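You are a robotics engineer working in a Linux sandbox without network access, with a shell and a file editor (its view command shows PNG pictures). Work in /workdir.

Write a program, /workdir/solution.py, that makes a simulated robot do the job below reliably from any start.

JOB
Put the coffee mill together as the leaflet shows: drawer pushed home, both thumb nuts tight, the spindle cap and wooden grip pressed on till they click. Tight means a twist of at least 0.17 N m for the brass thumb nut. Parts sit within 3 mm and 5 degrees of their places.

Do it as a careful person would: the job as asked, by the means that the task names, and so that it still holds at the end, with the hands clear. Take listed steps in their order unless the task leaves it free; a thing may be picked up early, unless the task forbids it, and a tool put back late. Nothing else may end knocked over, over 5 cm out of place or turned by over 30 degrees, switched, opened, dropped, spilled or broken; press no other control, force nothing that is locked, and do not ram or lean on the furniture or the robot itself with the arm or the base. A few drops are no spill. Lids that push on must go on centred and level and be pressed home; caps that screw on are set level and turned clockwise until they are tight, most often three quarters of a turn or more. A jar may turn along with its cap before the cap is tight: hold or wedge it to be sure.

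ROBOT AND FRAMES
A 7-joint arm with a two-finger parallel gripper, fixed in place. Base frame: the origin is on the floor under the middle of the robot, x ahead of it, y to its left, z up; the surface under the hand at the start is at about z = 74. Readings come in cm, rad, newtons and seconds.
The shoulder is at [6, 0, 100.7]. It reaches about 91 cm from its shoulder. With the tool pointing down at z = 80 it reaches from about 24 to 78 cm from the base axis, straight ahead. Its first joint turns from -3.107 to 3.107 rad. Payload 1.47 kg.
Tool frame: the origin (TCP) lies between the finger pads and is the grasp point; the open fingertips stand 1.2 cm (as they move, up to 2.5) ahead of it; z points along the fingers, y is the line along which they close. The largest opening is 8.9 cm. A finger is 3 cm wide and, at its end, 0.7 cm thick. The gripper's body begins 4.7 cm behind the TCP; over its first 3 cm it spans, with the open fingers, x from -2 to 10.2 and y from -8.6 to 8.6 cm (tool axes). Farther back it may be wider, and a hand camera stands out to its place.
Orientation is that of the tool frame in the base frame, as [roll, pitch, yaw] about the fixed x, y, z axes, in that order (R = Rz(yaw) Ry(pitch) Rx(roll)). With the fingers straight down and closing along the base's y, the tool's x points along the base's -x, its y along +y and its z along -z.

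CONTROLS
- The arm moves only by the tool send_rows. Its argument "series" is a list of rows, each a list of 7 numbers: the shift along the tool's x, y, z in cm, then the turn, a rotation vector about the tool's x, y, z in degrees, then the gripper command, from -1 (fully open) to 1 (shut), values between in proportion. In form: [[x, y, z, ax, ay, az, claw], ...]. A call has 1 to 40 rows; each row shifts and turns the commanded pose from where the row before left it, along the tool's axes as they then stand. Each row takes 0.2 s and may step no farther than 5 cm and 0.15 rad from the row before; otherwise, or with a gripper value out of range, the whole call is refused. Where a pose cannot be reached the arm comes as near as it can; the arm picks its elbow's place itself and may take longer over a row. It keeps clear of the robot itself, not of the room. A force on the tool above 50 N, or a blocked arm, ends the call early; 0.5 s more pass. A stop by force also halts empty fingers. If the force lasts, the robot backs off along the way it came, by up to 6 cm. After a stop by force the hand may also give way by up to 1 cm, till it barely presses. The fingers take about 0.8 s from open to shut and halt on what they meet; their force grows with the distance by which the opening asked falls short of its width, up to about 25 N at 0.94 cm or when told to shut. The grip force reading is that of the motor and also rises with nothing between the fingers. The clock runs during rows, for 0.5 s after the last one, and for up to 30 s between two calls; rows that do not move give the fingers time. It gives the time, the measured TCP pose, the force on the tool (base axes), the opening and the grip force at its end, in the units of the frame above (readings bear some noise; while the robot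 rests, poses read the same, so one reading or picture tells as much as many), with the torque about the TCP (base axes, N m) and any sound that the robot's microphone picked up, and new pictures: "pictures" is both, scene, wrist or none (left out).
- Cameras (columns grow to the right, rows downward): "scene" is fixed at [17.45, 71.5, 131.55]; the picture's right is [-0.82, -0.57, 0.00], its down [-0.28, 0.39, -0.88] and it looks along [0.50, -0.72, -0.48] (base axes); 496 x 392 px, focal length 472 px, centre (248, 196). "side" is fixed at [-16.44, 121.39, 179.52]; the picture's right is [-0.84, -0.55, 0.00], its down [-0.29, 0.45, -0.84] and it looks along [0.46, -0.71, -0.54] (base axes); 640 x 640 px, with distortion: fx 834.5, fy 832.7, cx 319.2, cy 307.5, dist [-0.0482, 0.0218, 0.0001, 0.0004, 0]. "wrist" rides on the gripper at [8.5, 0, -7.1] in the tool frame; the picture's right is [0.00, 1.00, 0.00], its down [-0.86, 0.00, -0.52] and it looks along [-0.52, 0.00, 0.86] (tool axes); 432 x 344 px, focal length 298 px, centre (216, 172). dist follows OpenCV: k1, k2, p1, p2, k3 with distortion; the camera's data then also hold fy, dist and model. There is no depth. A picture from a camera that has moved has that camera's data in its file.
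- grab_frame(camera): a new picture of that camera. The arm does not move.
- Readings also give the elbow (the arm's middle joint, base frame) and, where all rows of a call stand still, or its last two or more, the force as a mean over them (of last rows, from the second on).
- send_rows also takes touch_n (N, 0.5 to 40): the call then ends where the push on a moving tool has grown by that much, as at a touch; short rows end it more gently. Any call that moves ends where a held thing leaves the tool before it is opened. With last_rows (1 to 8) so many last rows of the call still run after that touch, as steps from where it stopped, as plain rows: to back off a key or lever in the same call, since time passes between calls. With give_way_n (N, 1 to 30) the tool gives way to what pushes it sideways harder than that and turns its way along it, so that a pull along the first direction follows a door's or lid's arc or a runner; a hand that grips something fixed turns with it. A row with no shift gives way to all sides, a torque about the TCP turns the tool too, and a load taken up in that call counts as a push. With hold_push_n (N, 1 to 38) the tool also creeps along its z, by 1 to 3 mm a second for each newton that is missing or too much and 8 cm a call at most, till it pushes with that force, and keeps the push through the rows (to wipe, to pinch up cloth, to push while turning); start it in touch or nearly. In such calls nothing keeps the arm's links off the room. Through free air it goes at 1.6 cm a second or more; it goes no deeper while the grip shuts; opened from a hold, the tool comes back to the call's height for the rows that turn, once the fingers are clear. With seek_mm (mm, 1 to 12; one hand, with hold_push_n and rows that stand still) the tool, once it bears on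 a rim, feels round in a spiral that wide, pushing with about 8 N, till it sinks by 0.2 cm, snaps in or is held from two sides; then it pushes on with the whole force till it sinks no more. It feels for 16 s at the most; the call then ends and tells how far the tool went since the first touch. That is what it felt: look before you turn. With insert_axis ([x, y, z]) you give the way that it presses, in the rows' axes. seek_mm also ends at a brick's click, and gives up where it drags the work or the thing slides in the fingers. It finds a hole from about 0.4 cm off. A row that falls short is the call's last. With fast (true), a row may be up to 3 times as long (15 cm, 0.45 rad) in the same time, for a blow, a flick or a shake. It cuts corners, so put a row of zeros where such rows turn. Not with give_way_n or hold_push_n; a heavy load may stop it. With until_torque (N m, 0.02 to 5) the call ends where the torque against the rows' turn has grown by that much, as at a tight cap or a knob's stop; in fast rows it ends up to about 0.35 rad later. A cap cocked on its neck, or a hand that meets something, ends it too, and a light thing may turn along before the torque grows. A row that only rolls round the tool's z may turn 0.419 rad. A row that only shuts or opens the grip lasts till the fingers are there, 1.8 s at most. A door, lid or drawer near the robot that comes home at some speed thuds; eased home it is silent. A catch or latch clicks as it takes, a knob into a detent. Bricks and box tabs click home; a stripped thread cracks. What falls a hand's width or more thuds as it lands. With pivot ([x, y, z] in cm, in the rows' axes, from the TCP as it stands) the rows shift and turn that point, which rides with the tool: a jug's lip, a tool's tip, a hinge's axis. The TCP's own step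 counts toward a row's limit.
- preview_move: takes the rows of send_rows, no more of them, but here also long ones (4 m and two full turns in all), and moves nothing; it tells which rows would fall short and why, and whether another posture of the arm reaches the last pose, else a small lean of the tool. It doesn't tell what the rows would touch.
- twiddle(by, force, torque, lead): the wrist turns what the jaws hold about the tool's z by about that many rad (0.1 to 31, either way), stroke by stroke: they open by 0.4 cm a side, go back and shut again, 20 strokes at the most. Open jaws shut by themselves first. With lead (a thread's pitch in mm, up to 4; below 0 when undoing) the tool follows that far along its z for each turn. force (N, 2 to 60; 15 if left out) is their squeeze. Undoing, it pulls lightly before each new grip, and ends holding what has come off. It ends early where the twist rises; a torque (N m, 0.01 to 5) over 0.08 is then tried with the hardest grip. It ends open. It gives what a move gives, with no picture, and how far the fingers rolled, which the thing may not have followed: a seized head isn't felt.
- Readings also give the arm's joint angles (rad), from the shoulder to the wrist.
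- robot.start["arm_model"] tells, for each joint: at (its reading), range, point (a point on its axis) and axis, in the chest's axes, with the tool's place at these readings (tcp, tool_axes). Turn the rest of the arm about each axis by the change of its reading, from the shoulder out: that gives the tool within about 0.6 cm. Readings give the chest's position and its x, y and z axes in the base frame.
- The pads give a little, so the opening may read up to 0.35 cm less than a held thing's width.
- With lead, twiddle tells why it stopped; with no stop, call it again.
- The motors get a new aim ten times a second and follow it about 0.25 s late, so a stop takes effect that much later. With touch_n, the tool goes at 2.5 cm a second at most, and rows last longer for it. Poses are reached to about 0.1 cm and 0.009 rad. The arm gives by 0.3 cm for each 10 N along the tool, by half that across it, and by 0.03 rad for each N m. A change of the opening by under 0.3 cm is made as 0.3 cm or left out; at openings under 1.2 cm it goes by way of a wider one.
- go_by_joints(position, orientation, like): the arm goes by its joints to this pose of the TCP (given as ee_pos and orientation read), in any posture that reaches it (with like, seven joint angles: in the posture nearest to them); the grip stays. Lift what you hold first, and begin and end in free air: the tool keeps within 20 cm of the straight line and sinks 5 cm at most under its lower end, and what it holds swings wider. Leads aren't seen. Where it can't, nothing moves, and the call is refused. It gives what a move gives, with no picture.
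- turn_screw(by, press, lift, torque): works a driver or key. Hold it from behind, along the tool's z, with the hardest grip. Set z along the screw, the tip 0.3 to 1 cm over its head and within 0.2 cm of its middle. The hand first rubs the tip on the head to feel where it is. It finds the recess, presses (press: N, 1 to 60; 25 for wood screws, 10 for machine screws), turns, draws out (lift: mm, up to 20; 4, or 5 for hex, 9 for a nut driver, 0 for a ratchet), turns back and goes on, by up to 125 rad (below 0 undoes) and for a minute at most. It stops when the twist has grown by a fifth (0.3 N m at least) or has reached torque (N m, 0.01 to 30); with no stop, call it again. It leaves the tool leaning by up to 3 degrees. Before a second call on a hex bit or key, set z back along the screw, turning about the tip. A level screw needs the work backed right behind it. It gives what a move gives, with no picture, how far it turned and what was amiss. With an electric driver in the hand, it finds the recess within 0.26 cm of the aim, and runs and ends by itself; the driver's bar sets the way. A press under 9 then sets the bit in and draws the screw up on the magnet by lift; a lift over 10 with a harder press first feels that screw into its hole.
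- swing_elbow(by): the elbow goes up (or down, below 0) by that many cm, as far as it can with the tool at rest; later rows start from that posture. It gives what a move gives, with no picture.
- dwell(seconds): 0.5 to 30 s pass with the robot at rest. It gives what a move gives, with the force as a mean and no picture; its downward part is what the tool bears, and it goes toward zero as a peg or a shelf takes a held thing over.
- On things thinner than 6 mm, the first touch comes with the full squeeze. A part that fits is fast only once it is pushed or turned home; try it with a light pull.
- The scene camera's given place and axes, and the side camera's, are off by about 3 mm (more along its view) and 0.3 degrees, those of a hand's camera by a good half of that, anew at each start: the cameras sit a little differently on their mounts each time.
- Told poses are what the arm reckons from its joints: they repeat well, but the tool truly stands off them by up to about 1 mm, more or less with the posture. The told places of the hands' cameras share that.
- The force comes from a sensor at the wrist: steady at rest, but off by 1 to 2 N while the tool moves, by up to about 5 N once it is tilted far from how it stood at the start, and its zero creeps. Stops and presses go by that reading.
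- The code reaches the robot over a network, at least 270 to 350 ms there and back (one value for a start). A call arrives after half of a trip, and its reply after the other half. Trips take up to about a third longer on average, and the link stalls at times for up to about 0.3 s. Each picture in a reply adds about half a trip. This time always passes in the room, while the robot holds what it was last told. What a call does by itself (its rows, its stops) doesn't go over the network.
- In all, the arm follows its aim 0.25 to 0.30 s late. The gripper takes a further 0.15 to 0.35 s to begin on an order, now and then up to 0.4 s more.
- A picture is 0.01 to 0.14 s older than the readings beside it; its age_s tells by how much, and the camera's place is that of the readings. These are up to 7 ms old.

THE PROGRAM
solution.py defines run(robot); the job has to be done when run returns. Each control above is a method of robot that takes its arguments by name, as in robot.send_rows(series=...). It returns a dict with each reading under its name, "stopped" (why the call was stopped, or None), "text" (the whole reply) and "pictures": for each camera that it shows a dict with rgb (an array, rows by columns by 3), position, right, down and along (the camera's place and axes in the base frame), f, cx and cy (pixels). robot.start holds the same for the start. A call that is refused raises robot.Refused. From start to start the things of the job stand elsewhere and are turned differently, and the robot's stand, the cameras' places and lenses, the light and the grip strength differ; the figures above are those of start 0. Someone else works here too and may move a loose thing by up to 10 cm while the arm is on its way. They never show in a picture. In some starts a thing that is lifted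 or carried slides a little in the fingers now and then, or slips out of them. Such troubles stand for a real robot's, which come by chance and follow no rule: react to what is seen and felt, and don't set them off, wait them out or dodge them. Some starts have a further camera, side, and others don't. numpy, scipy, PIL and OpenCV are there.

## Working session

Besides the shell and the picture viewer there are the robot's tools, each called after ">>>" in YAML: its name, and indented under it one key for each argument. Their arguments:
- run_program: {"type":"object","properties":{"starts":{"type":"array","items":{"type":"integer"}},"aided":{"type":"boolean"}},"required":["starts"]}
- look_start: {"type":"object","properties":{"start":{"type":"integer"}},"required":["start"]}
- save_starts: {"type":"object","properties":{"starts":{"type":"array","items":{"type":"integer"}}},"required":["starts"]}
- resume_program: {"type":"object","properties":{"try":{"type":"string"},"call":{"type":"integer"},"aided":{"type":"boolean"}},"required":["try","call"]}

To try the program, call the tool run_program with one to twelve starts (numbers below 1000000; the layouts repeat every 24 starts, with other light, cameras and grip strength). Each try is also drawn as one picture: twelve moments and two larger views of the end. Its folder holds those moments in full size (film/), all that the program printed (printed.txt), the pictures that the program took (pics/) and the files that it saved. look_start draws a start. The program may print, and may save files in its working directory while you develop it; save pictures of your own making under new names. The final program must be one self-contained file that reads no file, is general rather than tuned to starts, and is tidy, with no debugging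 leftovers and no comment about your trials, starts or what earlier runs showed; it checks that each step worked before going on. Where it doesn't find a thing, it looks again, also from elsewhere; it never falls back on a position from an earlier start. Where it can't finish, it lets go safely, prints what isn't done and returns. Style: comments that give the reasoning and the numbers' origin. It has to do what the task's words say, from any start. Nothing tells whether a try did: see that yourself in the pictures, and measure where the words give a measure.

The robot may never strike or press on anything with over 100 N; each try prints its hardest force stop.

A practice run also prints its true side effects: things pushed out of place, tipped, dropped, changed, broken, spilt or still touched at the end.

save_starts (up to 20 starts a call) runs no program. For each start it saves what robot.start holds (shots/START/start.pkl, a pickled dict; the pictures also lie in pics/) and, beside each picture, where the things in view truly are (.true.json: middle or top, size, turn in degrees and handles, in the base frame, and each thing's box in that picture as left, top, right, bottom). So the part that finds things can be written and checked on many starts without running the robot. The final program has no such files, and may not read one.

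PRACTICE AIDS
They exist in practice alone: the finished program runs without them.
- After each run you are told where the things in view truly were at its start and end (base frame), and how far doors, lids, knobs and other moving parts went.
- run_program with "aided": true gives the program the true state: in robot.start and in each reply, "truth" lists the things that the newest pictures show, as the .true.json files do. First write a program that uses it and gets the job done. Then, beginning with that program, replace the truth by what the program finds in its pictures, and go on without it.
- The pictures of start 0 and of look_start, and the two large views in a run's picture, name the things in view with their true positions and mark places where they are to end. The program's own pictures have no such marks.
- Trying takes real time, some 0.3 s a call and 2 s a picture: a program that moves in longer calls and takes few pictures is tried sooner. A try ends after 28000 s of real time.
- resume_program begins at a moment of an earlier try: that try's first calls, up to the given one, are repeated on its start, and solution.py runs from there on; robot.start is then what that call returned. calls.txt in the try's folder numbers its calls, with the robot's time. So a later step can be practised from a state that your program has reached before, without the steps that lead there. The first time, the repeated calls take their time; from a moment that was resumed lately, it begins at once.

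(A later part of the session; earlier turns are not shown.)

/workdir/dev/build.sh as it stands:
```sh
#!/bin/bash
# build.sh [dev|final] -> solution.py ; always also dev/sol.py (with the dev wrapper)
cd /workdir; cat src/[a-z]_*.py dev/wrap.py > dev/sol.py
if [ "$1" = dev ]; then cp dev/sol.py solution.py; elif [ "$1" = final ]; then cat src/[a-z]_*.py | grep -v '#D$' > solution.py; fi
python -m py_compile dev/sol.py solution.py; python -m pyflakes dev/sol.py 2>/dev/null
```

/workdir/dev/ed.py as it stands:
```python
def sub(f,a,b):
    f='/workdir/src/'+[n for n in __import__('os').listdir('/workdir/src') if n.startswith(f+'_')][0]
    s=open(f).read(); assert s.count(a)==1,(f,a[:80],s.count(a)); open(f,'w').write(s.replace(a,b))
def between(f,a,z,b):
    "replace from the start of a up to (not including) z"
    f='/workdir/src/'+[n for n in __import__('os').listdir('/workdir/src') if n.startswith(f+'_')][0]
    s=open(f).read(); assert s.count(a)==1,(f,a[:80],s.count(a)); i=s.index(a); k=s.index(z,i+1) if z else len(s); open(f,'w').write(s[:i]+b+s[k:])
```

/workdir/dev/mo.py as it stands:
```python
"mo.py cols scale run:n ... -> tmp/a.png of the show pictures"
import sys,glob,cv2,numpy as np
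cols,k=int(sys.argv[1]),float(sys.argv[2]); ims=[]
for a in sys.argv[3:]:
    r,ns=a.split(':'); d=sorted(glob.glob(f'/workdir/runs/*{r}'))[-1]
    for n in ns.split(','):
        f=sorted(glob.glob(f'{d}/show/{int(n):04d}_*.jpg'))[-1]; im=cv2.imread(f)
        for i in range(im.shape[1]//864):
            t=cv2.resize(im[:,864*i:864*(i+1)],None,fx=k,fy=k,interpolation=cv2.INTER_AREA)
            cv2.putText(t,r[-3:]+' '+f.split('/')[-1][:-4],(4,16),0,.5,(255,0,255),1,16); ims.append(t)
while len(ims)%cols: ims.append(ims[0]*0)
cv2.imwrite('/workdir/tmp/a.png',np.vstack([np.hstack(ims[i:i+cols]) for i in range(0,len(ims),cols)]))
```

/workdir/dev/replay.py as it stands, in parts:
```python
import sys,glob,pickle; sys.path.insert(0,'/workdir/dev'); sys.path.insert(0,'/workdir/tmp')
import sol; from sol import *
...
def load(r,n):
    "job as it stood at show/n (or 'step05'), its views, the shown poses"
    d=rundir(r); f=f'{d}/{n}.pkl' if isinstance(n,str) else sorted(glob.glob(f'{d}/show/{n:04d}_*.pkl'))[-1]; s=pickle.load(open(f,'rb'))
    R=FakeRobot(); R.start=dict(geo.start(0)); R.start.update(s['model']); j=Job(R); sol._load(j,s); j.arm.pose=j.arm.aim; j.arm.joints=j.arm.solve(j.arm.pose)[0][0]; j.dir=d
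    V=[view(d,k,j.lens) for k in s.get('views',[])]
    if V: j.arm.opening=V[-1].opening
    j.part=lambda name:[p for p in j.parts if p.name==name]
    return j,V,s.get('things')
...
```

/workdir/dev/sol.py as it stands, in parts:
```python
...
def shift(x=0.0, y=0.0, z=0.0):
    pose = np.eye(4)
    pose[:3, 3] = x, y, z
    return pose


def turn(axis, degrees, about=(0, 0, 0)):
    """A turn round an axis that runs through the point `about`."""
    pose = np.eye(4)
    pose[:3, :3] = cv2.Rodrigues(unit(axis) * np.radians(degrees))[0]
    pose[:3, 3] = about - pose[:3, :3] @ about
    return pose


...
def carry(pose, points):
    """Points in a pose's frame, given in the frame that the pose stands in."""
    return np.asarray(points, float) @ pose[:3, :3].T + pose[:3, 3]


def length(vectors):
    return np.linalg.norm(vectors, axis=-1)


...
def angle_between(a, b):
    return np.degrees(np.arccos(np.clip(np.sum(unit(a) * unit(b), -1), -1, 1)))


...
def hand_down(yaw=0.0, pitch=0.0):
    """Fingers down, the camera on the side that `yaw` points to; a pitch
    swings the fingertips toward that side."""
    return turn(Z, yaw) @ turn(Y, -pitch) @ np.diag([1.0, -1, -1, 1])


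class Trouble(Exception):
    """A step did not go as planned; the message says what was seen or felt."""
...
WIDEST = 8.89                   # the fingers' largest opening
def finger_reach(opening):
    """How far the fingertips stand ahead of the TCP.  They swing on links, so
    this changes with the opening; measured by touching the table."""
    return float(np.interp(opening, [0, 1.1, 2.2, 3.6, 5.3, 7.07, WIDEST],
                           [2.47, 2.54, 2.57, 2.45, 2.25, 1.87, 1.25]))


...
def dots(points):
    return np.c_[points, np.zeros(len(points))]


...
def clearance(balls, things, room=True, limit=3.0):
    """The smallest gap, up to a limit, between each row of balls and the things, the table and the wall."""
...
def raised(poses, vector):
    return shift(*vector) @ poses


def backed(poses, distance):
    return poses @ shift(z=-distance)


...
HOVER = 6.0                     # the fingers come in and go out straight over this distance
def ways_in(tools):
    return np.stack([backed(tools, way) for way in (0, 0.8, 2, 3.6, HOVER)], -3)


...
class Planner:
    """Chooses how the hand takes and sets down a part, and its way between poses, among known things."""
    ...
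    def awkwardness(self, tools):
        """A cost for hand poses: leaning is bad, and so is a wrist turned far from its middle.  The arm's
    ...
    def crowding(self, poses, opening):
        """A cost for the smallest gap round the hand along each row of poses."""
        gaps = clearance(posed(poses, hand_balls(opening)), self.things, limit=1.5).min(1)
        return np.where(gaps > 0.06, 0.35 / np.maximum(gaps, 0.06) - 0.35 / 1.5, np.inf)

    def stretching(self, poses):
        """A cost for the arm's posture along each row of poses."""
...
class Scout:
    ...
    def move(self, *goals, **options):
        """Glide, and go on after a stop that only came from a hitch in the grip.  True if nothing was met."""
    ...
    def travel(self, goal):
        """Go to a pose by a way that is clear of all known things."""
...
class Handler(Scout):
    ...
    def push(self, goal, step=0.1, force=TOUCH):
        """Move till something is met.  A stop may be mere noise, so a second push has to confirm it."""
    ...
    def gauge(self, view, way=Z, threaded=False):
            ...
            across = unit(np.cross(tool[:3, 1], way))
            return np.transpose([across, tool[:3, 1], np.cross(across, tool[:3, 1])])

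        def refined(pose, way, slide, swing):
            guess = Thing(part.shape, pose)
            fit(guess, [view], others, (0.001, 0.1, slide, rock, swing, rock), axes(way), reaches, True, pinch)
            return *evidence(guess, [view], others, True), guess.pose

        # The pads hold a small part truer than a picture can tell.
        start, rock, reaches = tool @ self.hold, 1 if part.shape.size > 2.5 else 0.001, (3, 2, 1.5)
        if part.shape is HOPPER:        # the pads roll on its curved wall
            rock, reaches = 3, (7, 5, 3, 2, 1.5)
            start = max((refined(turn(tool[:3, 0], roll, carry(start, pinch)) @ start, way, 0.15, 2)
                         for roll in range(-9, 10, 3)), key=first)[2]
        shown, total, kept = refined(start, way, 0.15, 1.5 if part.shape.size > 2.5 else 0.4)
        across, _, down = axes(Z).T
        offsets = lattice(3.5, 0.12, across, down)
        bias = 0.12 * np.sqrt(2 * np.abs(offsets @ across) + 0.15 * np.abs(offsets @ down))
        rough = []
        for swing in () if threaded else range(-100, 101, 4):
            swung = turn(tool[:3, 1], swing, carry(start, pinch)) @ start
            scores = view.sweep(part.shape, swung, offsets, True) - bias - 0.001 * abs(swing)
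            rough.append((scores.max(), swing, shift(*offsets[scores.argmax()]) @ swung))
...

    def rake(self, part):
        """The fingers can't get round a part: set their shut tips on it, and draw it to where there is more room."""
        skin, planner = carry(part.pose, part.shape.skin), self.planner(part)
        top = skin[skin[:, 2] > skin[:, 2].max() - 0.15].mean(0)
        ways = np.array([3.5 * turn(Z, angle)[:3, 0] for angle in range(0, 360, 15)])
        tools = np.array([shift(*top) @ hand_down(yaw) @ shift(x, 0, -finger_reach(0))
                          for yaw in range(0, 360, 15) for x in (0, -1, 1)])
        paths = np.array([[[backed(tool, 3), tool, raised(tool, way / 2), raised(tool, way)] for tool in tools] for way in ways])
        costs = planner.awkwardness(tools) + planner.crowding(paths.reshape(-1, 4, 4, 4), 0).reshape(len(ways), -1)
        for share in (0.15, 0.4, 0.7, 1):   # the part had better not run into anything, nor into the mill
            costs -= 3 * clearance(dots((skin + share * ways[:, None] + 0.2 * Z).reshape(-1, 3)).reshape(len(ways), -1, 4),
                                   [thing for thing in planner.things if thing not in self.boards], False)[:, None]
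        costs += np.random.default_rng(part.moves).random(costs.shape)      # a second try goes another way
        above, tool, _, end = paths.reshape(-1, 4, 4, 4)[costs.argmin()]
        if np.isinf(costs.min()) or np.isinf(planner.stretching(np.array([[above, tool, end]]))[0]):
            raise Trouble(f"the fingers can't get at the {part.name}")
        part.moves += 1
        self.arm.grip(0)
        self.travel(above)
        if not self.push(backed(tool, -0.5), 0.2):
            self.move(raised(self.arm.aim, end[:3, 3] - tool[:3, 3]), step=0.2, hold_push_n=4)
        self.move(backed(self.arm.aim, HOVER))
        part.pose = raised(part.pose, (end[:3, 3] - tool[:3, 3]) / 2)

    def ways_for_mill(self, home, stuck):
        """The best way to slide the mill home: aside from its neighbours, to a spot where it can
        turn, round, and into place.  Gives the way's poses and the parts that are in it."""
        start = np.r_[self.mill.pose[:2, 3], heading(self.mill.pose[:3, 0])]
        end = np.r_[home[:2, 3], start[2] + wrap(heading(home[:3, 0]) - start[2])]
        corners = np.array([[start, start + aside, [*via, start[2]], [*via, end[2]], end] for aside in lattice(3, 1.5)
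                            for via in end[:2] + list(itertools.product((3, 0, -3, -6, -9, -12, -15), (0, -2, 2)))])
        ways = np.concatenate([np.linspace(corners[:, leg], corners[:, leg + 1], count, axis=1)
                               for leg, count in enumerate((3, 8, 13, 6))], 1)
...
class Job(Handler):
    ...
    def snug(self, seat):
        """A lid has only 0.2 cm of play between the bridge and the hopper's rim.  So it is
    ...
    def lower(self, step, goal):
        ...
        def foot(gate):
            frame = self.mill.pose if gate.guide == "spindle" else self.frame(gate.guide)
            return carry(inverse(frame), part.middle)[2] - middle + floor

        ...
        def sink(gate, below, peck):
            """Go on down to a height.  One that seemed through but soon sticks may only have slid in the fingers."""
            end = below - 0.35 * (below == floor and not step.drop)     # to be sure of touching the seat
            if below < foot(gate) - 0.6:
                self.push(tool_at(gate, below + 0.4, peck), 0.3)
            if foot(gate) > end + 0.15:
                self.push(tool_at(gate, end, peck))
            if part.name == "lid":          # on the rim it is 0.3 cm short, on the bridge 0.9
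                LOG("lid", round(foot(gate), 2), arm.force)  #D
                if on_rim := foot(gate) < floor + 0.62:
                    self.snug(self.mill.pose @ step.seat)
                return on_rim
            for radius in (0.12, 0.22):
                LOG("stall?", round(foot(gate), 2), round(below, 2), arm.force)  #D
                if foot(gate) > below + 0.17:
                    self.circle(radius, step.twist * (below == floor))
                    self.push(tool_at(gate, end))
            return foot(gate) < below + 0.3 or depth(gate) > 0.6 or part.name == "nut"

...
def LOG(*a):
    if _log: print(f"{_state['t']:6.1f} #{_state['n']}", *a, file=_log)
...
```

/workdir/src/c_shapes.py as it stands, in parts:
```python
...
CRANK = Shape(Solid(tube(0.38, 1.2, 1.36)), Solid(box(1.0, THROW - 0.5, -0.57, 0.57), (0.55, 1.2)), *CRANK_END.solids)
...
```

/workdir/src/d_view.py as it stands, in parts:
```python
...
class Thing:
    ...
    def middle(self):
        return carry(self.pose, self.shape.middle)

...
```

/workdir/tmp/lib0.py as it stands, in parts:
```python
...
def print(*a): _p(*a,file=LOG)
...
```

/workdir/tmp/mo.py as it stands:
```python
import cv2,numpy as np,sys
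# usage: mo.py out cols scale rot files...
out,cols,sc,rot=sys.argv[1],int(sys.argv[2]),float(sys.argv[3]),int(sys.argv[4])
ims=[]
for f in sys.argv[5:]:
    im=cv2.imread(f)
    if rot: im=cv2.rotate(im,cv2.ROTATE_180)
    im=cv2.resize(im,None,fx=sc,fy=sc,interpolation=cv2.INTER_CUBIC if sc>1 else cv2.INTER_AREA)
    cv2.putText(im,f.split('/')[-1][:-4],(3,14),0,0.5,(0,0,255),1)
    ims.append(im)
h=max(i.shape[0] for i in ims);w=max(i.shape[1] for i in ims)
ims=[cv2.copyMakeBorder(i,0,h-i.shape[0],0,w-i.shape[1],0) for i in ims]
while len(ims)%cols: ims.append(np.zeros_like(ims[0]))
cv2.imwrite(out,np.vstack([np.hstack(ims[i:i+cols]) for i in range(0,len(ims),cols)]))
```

```bash
cd /workdir; export OMP_NUM_THREADS=1 OPENBLAS_NUM_THREADS=1
cat > tmp/e1.py <<'E'
import sys; sys.path.insert(0,'/workdir/dev')
from ed import *
between('i','    def rake(self, part):','    def ways_for_mill','''    def plan_rake(self, part, opening, tools):
        """The best of some hand poses for drawing a part 4 cm along the table, and the best way to draw it; or None."""
        skin, planner = carry(part.pose, part.shape.skin), self.planner(part)
        costs = planner.awkwardness(tools) + planner.crowding(ways_in(tools), opening) + planner.stretching(ways_in(tools))
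        if opening:
            costs += Planner(self.arm, [part]).crowding(ways_in(tools), opening)
        tools, costs = tools[best := np.argsort(costs)[:12]], costs[best]
        ways = np.array([4 * turn(Z, angle)[:3, 0] for angle in range(0, 360, 15)])
        paths = np.array([[raised(tool, share * way) for share in (0, 0.5, 1)] for way in ways for tool in tools])
        costs = costs + (planner.crowding(paths, opening) + planner.stretching(paths)).reshape(len(ways), -1)
        costs += 0.5 * np.maximum(0, length((part.middle + ways - self.arm.shoulder)[:, :2]) - 70)[:, None]
        for share in (0.15, 0.4, 0.7, 1):   # the part had better not run into anything
            costs -= 3 * clearance(dots((skin + share * ways[:, None] + 0.2 * Z).reshape(-1, 3)).reshape(len(ways), -1, 4),
                                   [thing for thing in planner.things if thing not in self.boards], False)[:, None]
        costs += np.random.default_rng(part.moves).random(costs.shape)      # a second try goes another way
        way, tool = np.unravel_index(costs.argmin(), costs.shape)
        return (tools[tool], ways[way]) if np.isfinite(costs.min()) else None

    def rake(self, part):
        """No proper grasp gets at a part, so it is drawn to where there is more room: nipped
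        anyhow or, if the fingers can't get round it, with their shut tips set on its top."""
        skin, wide = carry(part.pose, part.shape.skin), min(WIDEST, 2 * part.shape.size + 1)
        top = skin[skin[:, 2] > skin[:, 2].max() - 0.15].mean(0)
        for opening, point, leans, depth in ((wide, part.middle, range(0, 70, 10), 0.2), (0, top, (0,), 0)):
            plan = self.plan_rake(part, opening, np.array([
                shift(*point) @ hand_down(yaw, lean) @ shift(x, 0, depth - finger_reach(opening))
                for yaw in range(0, 360, 10) for lean in leans for x in (0, -1, 1)]))
            if plan:
                break
        else:
            raise Trouble(f"the fingers can't get at the {part.name}")
        tool, way = plan
        LOG("rake", part.name, opening, tool[:3, 3], round(angle_between(tool[:3, 2], -Z)), way)  #D
        part.moves += 1
        self.arm.grip(opening)
        self.travel(backed(tool, HOVER))
        if opening:
            self.push(tool, 0.3)
            self.arm.grip(0)
            LOG("nipped", self.arm.opening, self.arm.force)  #D
            self.push(raised(self.arm.aim, way + 0.2 * Z), 0.3, 8)
        elif not self.push(backed(tool, -0.5), 0.2):
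            self.move(raised(self.arm.aim, way), step=0.2, hold_push_n=4)
        self.arm.grip(opening)
        self.move(backed(self.arm.aim, HOVER))
        part.pose = raised(part.pose, way if opening else way / 2)

''')
sub('i','''        start, rock, reaches = tool @ self.hold, 1 if part.shape.size > 2.5 else 0.001, (3, 2, 1.5)
''','''        start, reaches = tool @ self.hold, (3, 2, 1.5)
        rock, swing = (1, 1.5) if part.shape.size > 2.5 and part.shape is not CRANK else (0.001, 0.4)
''')
sub('i','refined(start, way, 0.15, 1.5 if part.shape.size > 2.5 else 0.4)','refined(start, way, 0.15, swing)')
sub('i','# The pads hold a small part truer than a picture can tell.','# The pads hold a small part, and the crank\'s hub, truer than a picture can tell.')
sub('j','''                if on_rim := foot(gate) < floor + 0.62:
                    self.snug(self.mill.pose @ step.seat)
                return on_rim
''','''                if on_rim := -0.3 < foot(gate) - floor < 0.62:
                    self.snug(self.mill.pose @ step.seat)
                return on_rim and foot(gate) > floor - 0.4
''')
E
python tmp/e1.py; bash dev/build.sh
cat > tmp/t3.py <<'E'
import sys,time; sys.path.insert(0,'/workdir/dev')
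from replay import *
j,V,T=load('037_start179',944); arm=j.arm; g=j.part('grip')[0]
print(g.shape.size)
class Stop(Exception): pass
def grip(o): raise Stop
arm.grip=grip
p0=g.pose
for dz in (0,0.2):
  for yaw in (0,45,90):
    for out in (0,1,-4):
        g.pose=shift(0.8*out,-0.6*out,dz)@turn(Z,yaw,g.shape.middle@p0[:3,:3].T+p0[:3,3])@p0; t=time.time()
        try: j.rake(g)
        except Stop: pass
        except Trouble as e: print(e)
        print(dz,yaw,out,round(time.time()-t,1))
E
python tmp/t3.py; grep -h " lid 1[0-9]\.\| snug" runs/037_*/log.txt | head -60
```

```text
2.0
   0.0 #0 rake grip 5.0 [ 73.92 -52.78  76.93] 60 [-3.46  2.    0.  ]
0 0 0 1.2
the fingers can't get at the grip
0 0 1 1.5
   0.0 #0 rake grip 5.0 [ 71.4  -50.63  77.27] 40 [-4.  0.  0.]
0 0 -4 1.0
   0.0 #0 rake grip 5.0 [ 73.92 -52.78  76.93] 60 [-3.46  2.    0.  ]
0 45 0 1.1
the fingers can't get at the grip
0 45 1 1.5
   0.0 #0 rake grip 5.0 [ 71.4  -50.63  77.27] 40 [-4.  0.  0.]
0 45 -4 1.0
   0.0 #0 rake grip 5.0 [ 73.92 -52.78  76.93] 60 [-3.46  2.    0.  ]
0 90 0 1.1
the fingers can't get at the grip
0 90 1 1.5
   0.0 #0 rake grip 5.0 [ 71.66 -50.33  77.27] 40 [-3.86  1.04  0.  ]
0 90 -4 1.0
   0.0 #0 rake grip 5.0 [ 73.92 -52.78  77.13] 60 [-2.83  2.83  0.  ]
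0.2 0 0 1.0
the fingers can't get at the grip
0.2 0 1 1.5
   0.0 #0 rake grip 5.0 [ 71.4  -50.63  77.47] 40 [-4.  0.  0.]
0.2 0 -4 1.0
   0.0 #0 rake grip 5.0 [ 74.49 -52.1   77.13] 60 [-2.83  2.83  0.  ]
0.2 45 0 1.1
the fingers can't get at the grip
0.2 45 1 1.5
   0.0 #0 rake grip 5.0 [ 71.66 -50.33  77.47] 40 [-3.86  1.04  0.  ]
0.2 45 -4 1.0
   0.0 #0 rake grip 5.0 [ 74.49 -52.1   77.13] 60 [-2.83  2.83  0.  ]
0.2 90 0 1.1
the fingers can't get at the grip
0.2 90 1 1.5
   0.0 #0 rake grip 5.0 [ 71.66 -50.33  77.47] 40 [-3.46  2.    0.  ]
0.2 90 -4 1.0
peak MB 133
1710.6 #879 lid 13.54 [-1.1 -1.   1.6]
1712.7 #880 snug [ 0.03 -0.16  0.27] [-0.2 -0.7  0.4]
1716.0 #881 snug [ 0.07 -0.17 -0.1 ] [-0.6 -0.4  3. ]
1781.0 #914 lid 13.2 [-1.  -0.7  2.2]
1784.5 #916 snug [-0.08 -0.03  0.01] [-1.6 -0.8  0.6]
1787.8 #917 snug [-0.15 -0.02 -0.02] [-0.7 -0.8  1. ]
1289.1 #649 lid 13.56 [-0.5  0.   0.9]
1291.2 #650 snug [ 0.07 -0.18  0.3 ] [ 0.  -0.3 -0.3]
1295.0 #651 snug [ 0.01 -0.19 -0.07] [-0.7 -0.3  4.4]
1350.0 #681 lid 13.06 [-1.7 -0.1  3. ]
1352.1 #682 snug [ 0.01 -0.19 -0.28] [-2.4 -0.6  0.1]
1355.9 #683 snug [-0.02 -0.28 -0.75] [ 0.2 -1.9  1.8]
1224.9 #655 lid 13.62 [-0.2 -0.1  0.5]
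1226.9 #656 snug [-0.04 -0.06  0.4 ] [ 2.9 -0.2 -1. ]
1230.2 #657 snug [ 0.   -0.08 -0.02] [ 1.2 -0.6  2.7]
1282.4 #687 lid 12.89 [ 0.6  0.5 -0.1]
1287.7 #690 snug [-0.03 -0.31 -0.33] [-0.3 -0.1 -0.7]
1291.6 #691 snug [-0.08 -0.28 -0.93] [-0.8 -0.8  2.3]
1430.1 #773 lid 13.62 [-0.7 -0.4  0.3]
1432.2 #774 snug [-0.07 -0.09  0.37] [ 1.9  0.1 -0.3]
1435.9 #775 snug [-0.09 -0.09 -0.03] [2.1 1.  2.3]
1499.3 #809 lid 13.64 [-0.3 -0.7  1.1]
1502.7 #811 snug [0.02 0.02 0.4 ] [-0.4 -0.3 -0.3]
1506.6 #812 snug [0.04 0.   0.41] [-2.2 -0.2  3.3]
1284.3 #667 lid 13.56 [-0.4  0.3  0.9]
1286.4 #668 snug [ 0.01 -0.1   0.31] [ 0.9  0.4 -0.2]
1290.3 #669 snug [-0.01 -0.14 -0.05] [-0.3 -0.2  3. ]
1345.6 #700 lid 13.17 [ 0.  -0.7  0.8]
1349.5 #702 snug [-0.06  0.07 -0.04] [-0.9 -0.4  0.4]
1353.0 #703 snug [-0.1   0.06 -0.04] [-1.5 -0.4  3. ]
1474.2 #730 lid 13.52 [ 0.2 -0.6  0.6]
1476.3 #731 snug [-0.04 -0.16  0.24] [ 1.6 -0.6 -0.3]
1479.6 #732 snug [-0.04 -0.21 -0.16] [ 0.2 -0.9  2.6]
1535.6 #763 lid 13.61 [ 0.1 -1.2 -0.7]
1539.2 #765 snug [-0.02  0.26  0.38] [ 0.1 -1.1 -0.7]
1542.5 #766 snug [-0.12  0.32  0.21] [-3.8 -1.2  4.5]
1256.8 #680 lid 13.49 [-0.7 -1.   1.3]
1260.5 #682 snug [-0.08 -0.02  0.25] [-0.1 -1.1  0.1]
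1264.4 #683 snug [-0.13 -0.05 -0.15] [ 1.4 -1.3  2.8]
1378.3 #743 lid 13.66 [-1.4 -0.5  1.8]
1381.5 #745 snug [0.05 0.37 0.47] [-1.7 -0.6  1.1]
1385.2 #746 snug [-0.02  0.38  0.44] [-3.9 -1.3  3.9]
1457.0 #785 lid 13.53 [-1.5 -1.7  0.8]
1459.1 #786 snug [ 0.04 -0.06  0.24] [-2.  -1.4  0. ]
1463.0 #787 snug [ 0.08 -0.1  -0.1 ] [-1.5 -1.4  3. ]
1281.3 #661 lid 13.13 [-0.4  1.   2.9]
1283.4 #662 snug [-0.04 -0.13 -0.09] [2.5 1.  3.5]
1286.7 #663 snug [ 0.01 -0.17 -0.11] [3.4 0.  3.1]
1342.7 #695 lid 13.53 [0.8 0.8 0. ]
1344.8 #696 snug [ 0.   -0.17  0.27] [-2.1  1.1 -0.1]
1348.2 #697 snug [ 0.06 -0.17  0.07] [-2.7  2.2  2.3]
1414.8 #750 lid 13.45 [-0.6  0.6  0.5]
1418.5 #752 snug [-0.01 -0.17  0.24] [ 0.   0.4 -0.6]
1422.8 #753 snug [ 0.02 -0.12 -0.08] [ 1.8 -0.1  3.6]
1477.0 #783 lid 13.63 [-0.3  0.3 -0.1]
1479.3 #784 snug [-0.02 -0.15  0.47] [-1.5 -0.1 -0.6]
1482.5 #785 snug [-0.02 -0.17  0.06] [-1.4  0.3  2.2]
1170.2 #627 lid 13.58 [ 0.3 -0.3  0.8]
1172.3 #628 snug [-0.06 -0.13  0.32] [ 0.6  0.1 -0.1]
1175.9 #629 snug [-0.08 -0.08 -0.08] [0.1 0.4 2.7]
```

```bash
cd /workdir; grep -n "TROUBLE\|50 N\|stopped\|STOP" runs/037_start164/log.txt | cut -c1-200 | head -40; echo; grep -n "TROUBLE" runs/037_start{167,172,173,175,176,180,183,184}/log.txt | cut -c10-200; cat dev/lg.sh; sed -n 1,80p dev/wrap.py
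```

```text
44: 145.6 #76 TROUBLE the fingers met something on their way to the crank
86: 220.4 #121 TROUBLE the fingers met something on their way to the crank
109: 255.1 #143    ! send_rows stopped in row 6: the held thing left the tool; the commanded pose is now the measured one [] open 5.08
125: 289.8 #163 TROUBLE the fingers met something on their way to the crank
219: 479.3 #259    ! send_rows stopped in row 1: the force on the tool passed its limit at 50 N (the readings are from af [] open 5.67
705:1254.2 #659 TROUBLE the nut does not go into its place
778:1457.7 #755    ! send_rows stopped in row 6: the torque grew by the amount asked; the commanded pose is now the measu [] open 2.36
782:1465.7 #760    ! send_rows stopped in row 3: the torque grew by the amount asked; the commanded pose is now the measu [] open 2.36
853:1648.5 #846    ! send_rows stopped in row 7: the torque grew by the amount asked; the commanded pose is now the measu [] open 2.36
857:1656.5 #851    ! send_rows stopped in row 3: the torque grew by the amount asked; the commanded pose is now the measu [] open 2.36

start167/log.txt:938:1716.2 #925 TROUBLE the cap slipped out of the fingers
start172/log.txt:133: 298.9 #164 TROUBLE the burr slipped out of the fingers
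start175/log.txt:729:1303.4 #707 TROUBLE the lid slipped out of the fingers
start175/log.txt:782:1411.8 #760 TROUBLE the lid is not in line with its place
start175/log.txt:1076:2054.1 #1075 TROUBLE the grip does not go into its place
start183/log.txt:948:1766.3 #923 TROUBLE the grip is not in line with its place
start184/log.txt:435: 820.6 #431 TROUBLE the fingers closed to 0.0 cm on the bush, not to 2.4
#!/bin/bash
# lg.sh run from to : thinned log between two ===== markers
f=$(ls -d /workdir/runs/*$1 | tail -1)/log.txt
awk -v a="===== $2" -v b="===== $3" 'index($0,a){p=1} p&&index($0,b)&&!index($0,a){exit} p' $f | grep -v " route \|glide\| mill 0\.[5-9]" | cut -c1-${4:-190}


# ======== dev wrapper
import pickle, time, traceback, os, sys
np.set_printoptions(precision=2, suppress=True, linewidth=200, legacy="1.25")
_log = None; _state = dict(t=0, n=0, pic=0, truth=[], job=None)
_NAMES = {'mill': 'coffee mill', 'burr': 'ring burr', 'spindle': 'mill spindle', 'spring': 'coil spring', 'collar': 'spring collar', 'hopper': 'bean hopper', 'pillar': 'brass pillar', 'lid': 'hopper lid', 'bridge': 'iron bridge', 'bush': 'bearing bush', 'wheel': 'setting wheel', 'washer': 'fibre washer', 'crank': 'crank handle', 'drawer': 'mill drawer', 'nut': 'brass thumb nut', 'cap': 'spindle cap', 'grip': 'wooden grip'}
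def LOG(*a):
    if _log: print(f"{_state['t']:6.1f} #{_state['n']}", *a, file=_log)
def _draw(view, things, others, held):
    k = 2; im = cv2.resize((255 * (view.rgb[..., ::-1] / 255.) ** .7).astype(np.uint8), None, fx=k, fy=k, interpolation=cv2.INTER_CUBIC)
    for i, t in enumerate(things):
        if t.pose is None: continue
        n = view.outline(t, [x for x in others if x is not t], held and i == 0)
        pts, _, miss, _ = view.match(t, n, 2)
        for p, m in zip(view.project(pts)[0], miss): cv2.circle(im, tuple(np.int32(((p + .5) * k - .5) * 8)), 7, (0, 255, 0) if abs(m) < 1 else (0, 0, 255), -1, 16, 3)
    return im
def SHOW(name, views, things, others, held=False):
    if not _log: return
    os.makedirs('show', exist_ok=True)
    cv2.imwrite(f"show/{_state['n']:04d}_{name}.jpg", np.hstack([_draw(v, things, others, held) for v in views[:3]]), [cv2.IMWRITE_JPEG_QUALITY, 85])
    _save(f"show/{_state['n']:04d}_{name}.pkl", views=[v.number for v in views], things=[t.pose for t in things])
    for t in things:
        true = [x for x in _state['truth'] if x['name'] == _NAMES.get(getattr(t, 'name', name.split('_')[-1] if t.shape is not MILL else 'mill'))]
        if true and t.pose is not None and t.shape is not MILL:
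            x = min(true, key=lambda x: length(x['centre'] - t.middle))
            LOG('      true', x['name'], x['centre'], 'tilt', x['tilt'], 'yaw', x['yaw'], 'mine-true', t.middle - x['centre'], 'tilt', round(tilt_of(t.pose), 1))
def _save(path, **more):
    j = _state['job']
    pickle.dump(dict(n=_state['n'], error=j.lens.error, mount=j.lens.mount, tint=j.lens.table_tint, boards=[b.pose for b in j.boards], mill=j.mill.pose, others=[(None if o.shape is LEAFLET else o.shape.solids[0].loops[0], o.pose) for o in j.others],
        parts=[(p.pose, p.seat, p.last) for p in j.parts], held=j.held and j.parts.index(j.held), hold=j.hold, grasp=j.grasp and vars(j.grasp), claw=j.arm.claw, aim=j.arm.aim, model=_state['model'], **more), open(path, 'wb'))
def _load(j, d):
    j.lens.error, j.lens.mount, j.lens.table_tint = d['error'], d['mount'], d['tint']
    j.boards = [Thing(s, p) for s, p in zip((LEFT_BOARD, RIGHT_BOARD), d['boards'])]; j.mill.pose = d['mill']
    j.others = [Thing(LEAFLET if o is None else Shape(Solid(o, (0, 4))), p) for o, p in d['others']]
    for p, v in zip(j.parts, d['parts']): p.pose, p.seat, p.last = v
    j.held = None if d['held'] is None else j.parts[d['held']]; j.hold = d['hold']; j.grasp = d['grasp'] and Grasp(**d['grasp']); j.arm.claw, j.arm.aim = d['claw'], d['aim']
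def END(job):
    cap = job.mounted("cap"); g = Thing(CAP, job.mill.pose @ cap.seat); views = job.look_at(g, 4)
    job.refit_mill(views); w = fit(g, views, job.things(cap), (0.4, 0.4, 0.3, 2, 2, 0.001))
    LOG('END cap off', round(w, 2), carry(inverse(job.mill.pose @ cap.seat), g.middle) - CAP.middle)
    LOG('END truth', *[(x['name'][-6:], x['centre'], x['tilt'], x['yaw']) for x in _state['truth'] if x['name'] in ('crank handle', 'mill spindle', 'coffee mill', 'setting wheel', 'fibre washer', 'spindle cap')])
def CHECKPOINT(job, steps):
    LOG('=====', steps[0].name, 'cpu', round(time.process_time())); _save(f'step{len(STEPS) - len(steps):02d}.pkl', step=len(STEPS) - len(steps))
class _Robot:
    def __init__(s, robot): s.r, s.start, s.Refused = robot, dict(robot.start), robot.Refused
    def __getattr__(s, name):
        def call(**k):
            _state['n'] += 1
            try: o = getattr(s.r, name)(**k)
            except s.Refused as e: _state['n'] -= 1; LOG('REFUSED', name, e); raise
            _state['t'] = o.get('t', _state['t'])
            if name == 'grab_frame': _state['truth'] = o.get('truth', [])
            odd = [l for l in o['text'].split('\n') if not l.startswith(('stopped', 't:', 'ee_', 'orient', 'contact', 'moment', 'opening', 'gripper_f', 'joint', 'elbow', 'chest', 'mean force', 'stops so far'))]
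            if name != 'grab_frame' and (odd or o['stopped'] and 'as much as was asked' not in o['stopped']): LOG('   !', name, (o['stopped'] or '')[:90], odd, 'open', o['opening'])
            return o
        return call
_look = Scout.look
def _looking(self):
    v = _look(self); v.number = _state['n']; os.makedirs('views', exist_ok=True)
    pickle.dump(dict(png=cv2.imencode('.png', v.rgb)[1], told=v.told, f=v.focal, centre=v.centre, opening=v.opening, truth=_state['truth']), open(f'views/{v.number:04d}.pkl', 'wb')); return v
Scout.look = _looking
_init = Scout.__init__
def _initing(self, robot): _state['job'] = self; _init(self, robot)
Scout.__init__ = _initing
_run = run
def run(robot):
    global _log
    _log = open('log.txt', 'w', buffering=1); robot = _Robot(robot)
    try:
        if 'arm_model' not in robot.start:
            d = pickle.load(open(open('/workdir/dev/resume.txt').read().strip(), 'rb')); robot.start.update(d['model']); _state['n'] = d['n']; _state['model'] = d['model']
            robot.start['pictures'] = dict(wrist=dict(position=[0, 0, 0], right=X, down=Y, along=Z))
            job = Job(robot); _load(job, d); steps = STEPS[d['step']:]
            try:
                while steps: CHECKPOINT(job, steps); job.do(steps[0]); steps.pop(0)
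                job.aim_crank(); job.right_spindle()
            except Trouble as t: print('Stopped', t)
            job.withdraw()
        else:
```

```bash
cd /workdir; sed -n 28,130p runs/037_start164/log.txt | grep -v " route \|glide" | cut -c1-190; echo ...; sed -n 205,225p runs/037_start164/log.txt | cut -c1-220; grep -n "passed its limit" -B8 -A3 runs/037_start183/log.txt | cut -c1-200
```

```text
  99.0 #57 suspects pillar [(0.86, array([65., 44., 77.])), (0.47, array([ 77., -34.,  79.])), (0.41, array([ 81., -39.,  79.])), (0.37, array([ 80., -43.,  75.]))]
 115.2 #62 confirm pillar [0.78, 0.78, 0.78] [64.61 44.49 77.08] 0
 115.2 #62       true brass pillar [64.7, 44.3, 77.1] tilt 0 yaw 27.0 mine-true [-0.09  0.19 -0.02] tilt 0.0
 115.2 #62 lens [ 0.09 -0.07 -0.29] [-0.05  0.04 -0.01] missing []
 115.2 #62 mill way [[65.4, 6.8, -11.4], [65.4, 6.8, -11.4], [56.0, 3.7, -11.4], [56.0, 3.7, -90.0], [56.0, 3.7, -90.0]] 5.0 ['crank']
 126.5 #68 confirm crank [0.68] [ 58.44 -10.59  76.19] 5
 126.5 #68       true crank handle [58.4, -10.7, 76.1] tilt 6 yaw 97.0 mine-true [0.04 0.11 0.09] tilt 4.8
 134.1 #71 take crank 0.68 0.76 True [ 0.   -0.01 -0.02]
 134.1 #71       true crank handle [58.4, -10.7, 76.1] tilt 6 yaw 97.0 mine-true [0.05 0.1  0.07] tilt 4.9
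 145.6 #76 TROUBLE the fingers met something on their way to the crank
 153.8 #81 mill 0.75 moved [-0.    0.02] 0.1
 153.8 #81 mill way [[65.4, 6.8, -11.3], [65.4, 6.8, -11.3], [56.0, 3.7, -11.3], [56.0, 3.7, -90.0], [56.0, 3.7, -90.0]] 41.0 ['crank']
 159.8 #84 mill 0.64 moved [ 0.02 -0.01] -0.2
 167.0 #86 clamp 4.93
 168.5 #88 mill 0.64 moved [-0.13  0.15] -0.0
 168.5 #88 drag [0.48 0.65] 1 lag -0.0 4.93 [8.9 3.6 0.5]
 171.0 #90 mill 0.63 moved [-0.61 -0.59] -1.2
 171.0 #90 drag [-0.17  0.09] 0 lag -0.0 4.93 [8.3 5.5 0.6]
 173.1 #92 mill 0.43 moved [-0.46 -0.61] -2.4
 173.1 #92 drag [0.06 0.07] -1 lag -1.0 4.93 [8.6 6.1 0.6]
 175.2 #94 mill 0.58 moved [-0.44 -0.7 ] 0.1
 175.2 #94 drag [ 0.08 -0.07] 1 lag 0.0 4.93 [8.4 6.  0.4]
 177.6 #96 mill 0.67 moved [-0.6  -0.55] 4.2
 177.6 #96 drag [-0.29 -0.41] 7 lag 5.0 5.08 [ 4.4 -1.4  0. ]
 179.9 #98 mill 0.39 moved [-0.27  0.28] 7.5
 193.4 #107 mill 0.54 moved [-0.46 -0.16] 5.9
 193.4 #107 mill way [[55.6, 3.4, -29.9], [55.6, 3.4, -29.9], [56.0, 3.7, -29.9], [56.0, 3.7, -90.0], [56.0, 3.7, -90.0]] 4.1 ['crank']
 203.1 #113 confirm crank [0.18, 0.72, 0.4] [ 57.79 -11.33  76.18] 5
 203.1 #113       true crank handle [57.7, -11.5, 76.1] tilt 6 yaw 111.0 mine-true [0.09 0.17 0.08] tilt 5.4
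 209.5 #116 take crank 0.72 0.72 True [-0.01  0.01  0.  ]
 209.5 #116       true crank handle [57.7, -11.5, 76.1] tilt 6 yaw 111.0 mine-true [0.08 0.17 0.08] tilt 5.6
 220.4 #121 TROUBLE the fingers met something on their way to the crank
 229.0 #127 mill 0.76 moved [-0.  0.] 1.7
 229.0 #127 mill way [[55.6, 3.4, -28.2], [55.6, 3.4, -28.2], [56.0, 3.7, -28.2], [56.0, 3.7, -90.0], [56.0, 3.7, -90.0]] 40.1 ['crank']
 234.2 #130 mill 0.66 moved [ 0.01 -0.01] -0.1
 241.2 #132 clamp 4.93
 242.4 #134 mill 0.64 moved [0.09 0.19] 0.2
 242.4 #134 drag [-0.46 -0.35] 0 lag 0.0 4.93 [-12.3  -7.1   5.3]
 244.7 #136 mill 0.69 moved [0.6  0.38] 6.8
 244.7 #136 drag [0.06 0.12] 7 lag 7.0 5.15 [-8.9 -3.3  0.5]
 247.1 #138 mill 0.68 moved [ 0.31 -0.11] 7.8
 247.1 #138 drag [ 0.28 -0.13] 9 lag 15.0 5.52 [0.1 2.  0.6]
 249.7 #140 mill 0.59 moved [-0.13  0.03] 4.0
 249.7 #140 drag [-0.11 -0.41] 5 lag 20.0 5.89 [-1.7 -3.7  0.3]
 252.1 #142 mill 0.71 moved [-0.04  0.49] 2.7
 255.1 #143    ! send_rows stopped in row 6: the held thing left the tool; the commanded pose is now the measured one [] open 5.08
 266.5 #151 mill 0.71 moved [ 0.04 -0.01] 0.5
 266.5 #151 mill way [[55.9, 3.9, -72.8], [55.9, 3.9, -72.8], [56.0, 3.7, -72.8], [56.0, 3.7, -90.0], [56.0, 3.7, -90.0]] 4.0 ['crank']
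 273.3 #156 confirm crank [0.24, 0.69, 0.32] [ 56.48 -12.04  76.16] 5
 273.3 #156       true crank handle [56.4, -12.2, 76.1] tilt 5 yaw 139.0 mine-true [0.08 0.16 0.06] tilt 5.0
 280.6 #159 take crank 0.69 0.73 True [ 0.01  0.   -0.  ]
 280.6 #159       true crank handle [56.4, -12.2, 76.1] tilt 5 yaw 139.0 mine-true [0.09 0.16 0.06] tilt 5.2
 289.8 #163 TROUBLE the fingers met something on their way to the crank
 298.1 #169 mill 0.76 moved [ 0.02 -0.01] -0.2
 298.1 #169 mill way [[55.9, 3.9, -72.9], [55.9, 3.9, -72.9], [56.0, 3.7, -72.9], [56.0, 3.7, -90.0], [56.0, 3.7, -90.0]] 0.0 []
...
 463.4 #251 gauge burr 835 [0.83, 0.7, 0.71, 0.7, 0.72] [ 0.03 -0.02 -0.01] [-0.   -0.46 -0.  ] 4.15
 463.4 #251       true ring burr [77.5, 27.2, 79.1] tilt 0 yaw 1.0 mine-true [-0.13  0.16 -0.04] tilt 1.1
 463.4 #251 route [55.11  3.57 89.29] 2
 470.1 #255 gauge burr 834 [0.61, 0.51, 0.51, 0.52, 0.53] [-0.    0.01 -0.02] [-0.    0.04 -0.  ] 4.15
 470.1 #255       true ring burr [55.8, 3.5, 86.8] tilt 1 yaw -3.0 mine-true [ 0.01  0.16 -0.1 ] tilt 0.1
 470.1 #255 mill 0.72 moved [ 0. -0.] -0.1
 470.1 #255       true ring burr [55.8, 3.5, 86.8] tilt 1 yaw -3.0 mine-true [ 0.01  0.16 -0.1 ] tilt 0.1
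 472.9 #256    glide 5 miss [ 0.06 -0.01  0.05] [-0.13 -0.12  0.14] after jump [-0.06  0.03 -0.1 ]
 476.4 #257    glide 12 miss [-0.   -0.07  0.1 ] [-0.13 -0.12  0.14]
 476.4 #257 gate 9.3 0 8.65 [-0.6  0.3 -0.9] [ 0.08 -0.01]
 478.1 #258    glide 4 miss [ 0.03 -0.07  0.08] [-0.13 -0.12  0.14]
 478.1 #258 stall? 8.33 8.25 [-0.3 -0.4 -0.8]
 478.1 #258 stall? 8.33 8.25 [-0.3 -0.4 -0.8]
 478.1 #258 lowered 8.33 8.25 [-0.3 -0.4 -0.8]
 479.3 #259    ! send_rows stopped in row 1: the force on the tool passed its limit at 50 N (the readings are from af [] open 5.67
 481.0 #260    glide 4 miss [-0.02 -0.12  0.07] [0.05 0.05 0.14]
 482.4 #261    glide 2 miss [-0.09 -0.07  0.1 ] [0.05 0.05 0.14]
 482.4 #261 route [55.95  3.51 90.75] 1
 486.1 #264 route [56.67  2.24 90.59] 3
 492.1 #268 mill 0.74 moved [0.   0.01] 0.1
 492.1 #268 examine burr [0.37, 0.84] short 0.01 aside 0.06 askew 0.4
145- 343.7 #179       true ring burr [55.6, 3.9, 86.9] tilt 180 yaw 99.0 mine-true [-0.04  0.11 -0.07] tilt 1.1
146- 343.7 #179 mill 0.58 moved [-0.03  0.01] 0.1
147- 343.7 #179       true ring burr [55.6, 3.9, 86.9] tilt 180 yaw 99.0 mine-true [-0.04  0.11 -0.07] tilt 1.1
148- 346.5 #180    glide 5 miss [-0.16  0.01  0.08] [ 0.21 -0.37  0.19]
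149- 355.5 #183    glide 19 miss [-0.01  0.06  0.01] [-0.08  0.46 -0.08]
150- 358.7 #185 gate 9.3 1 9.24 [0.8 0.6 0.4] [-0.05 -0.05]
151- 359.9 #186    glide 2 miss [-0.08 -0.02 -0.01] [-0.    0.06  0.  ]
152- 361.0 #187    glide 1 miss [-0.06 -0.01  0.03] [0.05 0.09 0.15]
153: 369.9 #190    ! send_rows stopped in row 17: the force on the tool passed its limit at 50 N (the readings are from a [] open 4.15
154- 371.5 #191    glide 4 miss [-0.02 -0.01 -0.06] [ 0.23 -0.08  0.02]
155- 371.5 #191 gate 9.3 1 8.5 [-2.1 -0.1 -1.5] [0.01 0.14]
156- 373.2 #192    glide 4 miss [ 0.03 -0.03 -0.03] [0.23 0.03 0.02]
```

```bash
cd /workdir; sed -n 138,166p runs/037_start183/log.txt | cut -c1-200; grep -n "^259\|^#259\| 259" runs/037_start164/calls.txt | head -3 | cut -c1-600; grep -n "^190\| 190" runs/037_start183/calls.txt | head -3| cut -c1-400; grep -i "hardest\|force" runs/037_start{164,183}/printed.txt; ls runs/037_start164; python dev/mo.py 2 1 037_start164:71,159,255 037_start183:179
```

```text
 334.6 #174       true ring burr [55.6, 3.9, 86.9] tilt 179 yaw 100.0 mine-true [ 0.04  0.11 -0.08] tilt 0.1
 334.6 #174 mill 0.61 moved [-0.07  0.03] -0.2
 334.6 #174       true ring burr [55.6, 3.9, 86.9] tilt 179 yaw 100.0 mine-true [ 0.04  0.11 -0.08] tilt 0.1
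 337.3 #175    glide 5 miss [-0.03  0.08 -0.02] [0.11 0.08 0.02] after jump [ 0.04 -0.03  0.03]
 341.6 #177 gate 9.3 0 9.1 [ 0.7  0.1 -1.7] [-0.04  0.03]
 343.7 #178    glide 6 miss [-0.1  -0.03  0.09] [-0.   -0.11 -0.  ]
 343.7 #179 gauge burr 566 [0.37, 0.68, 0.18, 0.62, 0.69] [-0.   -0.   -0.21] [ 0.   -1.36 -0.  ] 4.15
 343.7 #179       true ring burr [55.6, 3.9, 86.9] tilt 180 yaw 99.0 mine-true [-0.04  0.11 -0.07] tilt 1.1
 343.7 #179 mill 0.58 moved [-0.03  0.01] 0.1
 343.7 #179       true ring burr [55.6, 3.9, 86.9] tilt 180 yaw 99.0 mine-true [-0.04  0.11 -0.07] tilt 1.1
 346.5 #180    glide 5 miss [-0.16  0.01  0.08] [ 0.21 -0.37  0.19]
 355.5 #183    glide 19 miss [-0.01  0.06  0.01] [-0.08  0.46 -0.08]
 358.7 #185 gate 9.3 1 9.24 [0.8 0.6 0.4] [-0.05 -0.05]
 359.9 #186    glide 2 miss [-0.08 -0.02 -0.01] [-0.    0.06  0.  ]
 361.0 #187    glide 1 miss [-0.06 -0.01  0.03] [0.05 0.09 0.15]
 369.9 #190    ! send_rows stopped in row 17: the force on the tool passed its limit at 50 N (the readings are from a [] open 4.15
 371.5 #191    glide 4 miss [-0.02 -0.01 -0.06] [ 0.23 -0.08  0.02]
 371.5 #191 gate 9.3 1 8.5 [-2.1 -0.1 -1.5] [0.01 0.14]
 373.2 #192    glide 4 miss [ 0.03 -0.03 -0.03] [0.23 0.03 0.02]
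 373.2 #192 stall? 8.22 8.25 [-2.9 -0.2 -1.6]
 373.2 #192 stall? 8.22 8.25 [-2.9 -0.2 -1.6]
 373.2 #192 lowered 8.22 8.25 [-2.9 -0.2 -1.6]
 376.4 #194    glide 4 miss [ 0.05 -0.08  0.03] [ 0.15 -0.08 -0.06]
 377.6 #195    glide 2 miss [-0.04 -0.02 -0.09] [ 0.23 -0.08  0.02]
 377.6 #195 route [55.5   5.47 90.44] 2
 384.2 #200 route [56.63 -0.92 88.54] 2
 389.2 #204 mill 0.64 moved [ 0.15 -0.04] 0.2
 389.2 #204 examine burr [0.51, 0.79] short -0.06 aside 0.04 askew 0.8
 389.2 #204       true ring burr [55.8, 3.9, 83.1] tilt 180 yaw 97.0 mine-true [-0.03  0.07 -0.06] tilt 0.8
146:146 259.7 s send_rows
259:259 479.3 s send_rows
107:107 190.1 s send_rows
190:190 369.9 s send_rows
993:993 1901.3 s go_by_joints
calls.txt
film
film.png
log.txt
pics
printed.txt
show
solution.py
step00.pkl
step01.pkl
step02.pkl
step03.pkl
step04.pkl
step05.pkl
step06.pkl
step07.pkl
step08.pkl
step09.pkl
step10.pkl
step11.pkl
step12.pkl
step13.pkl
step14.pkl
step15.pkl
step16.pkl
step17.pkl
step18.pkl
views
```

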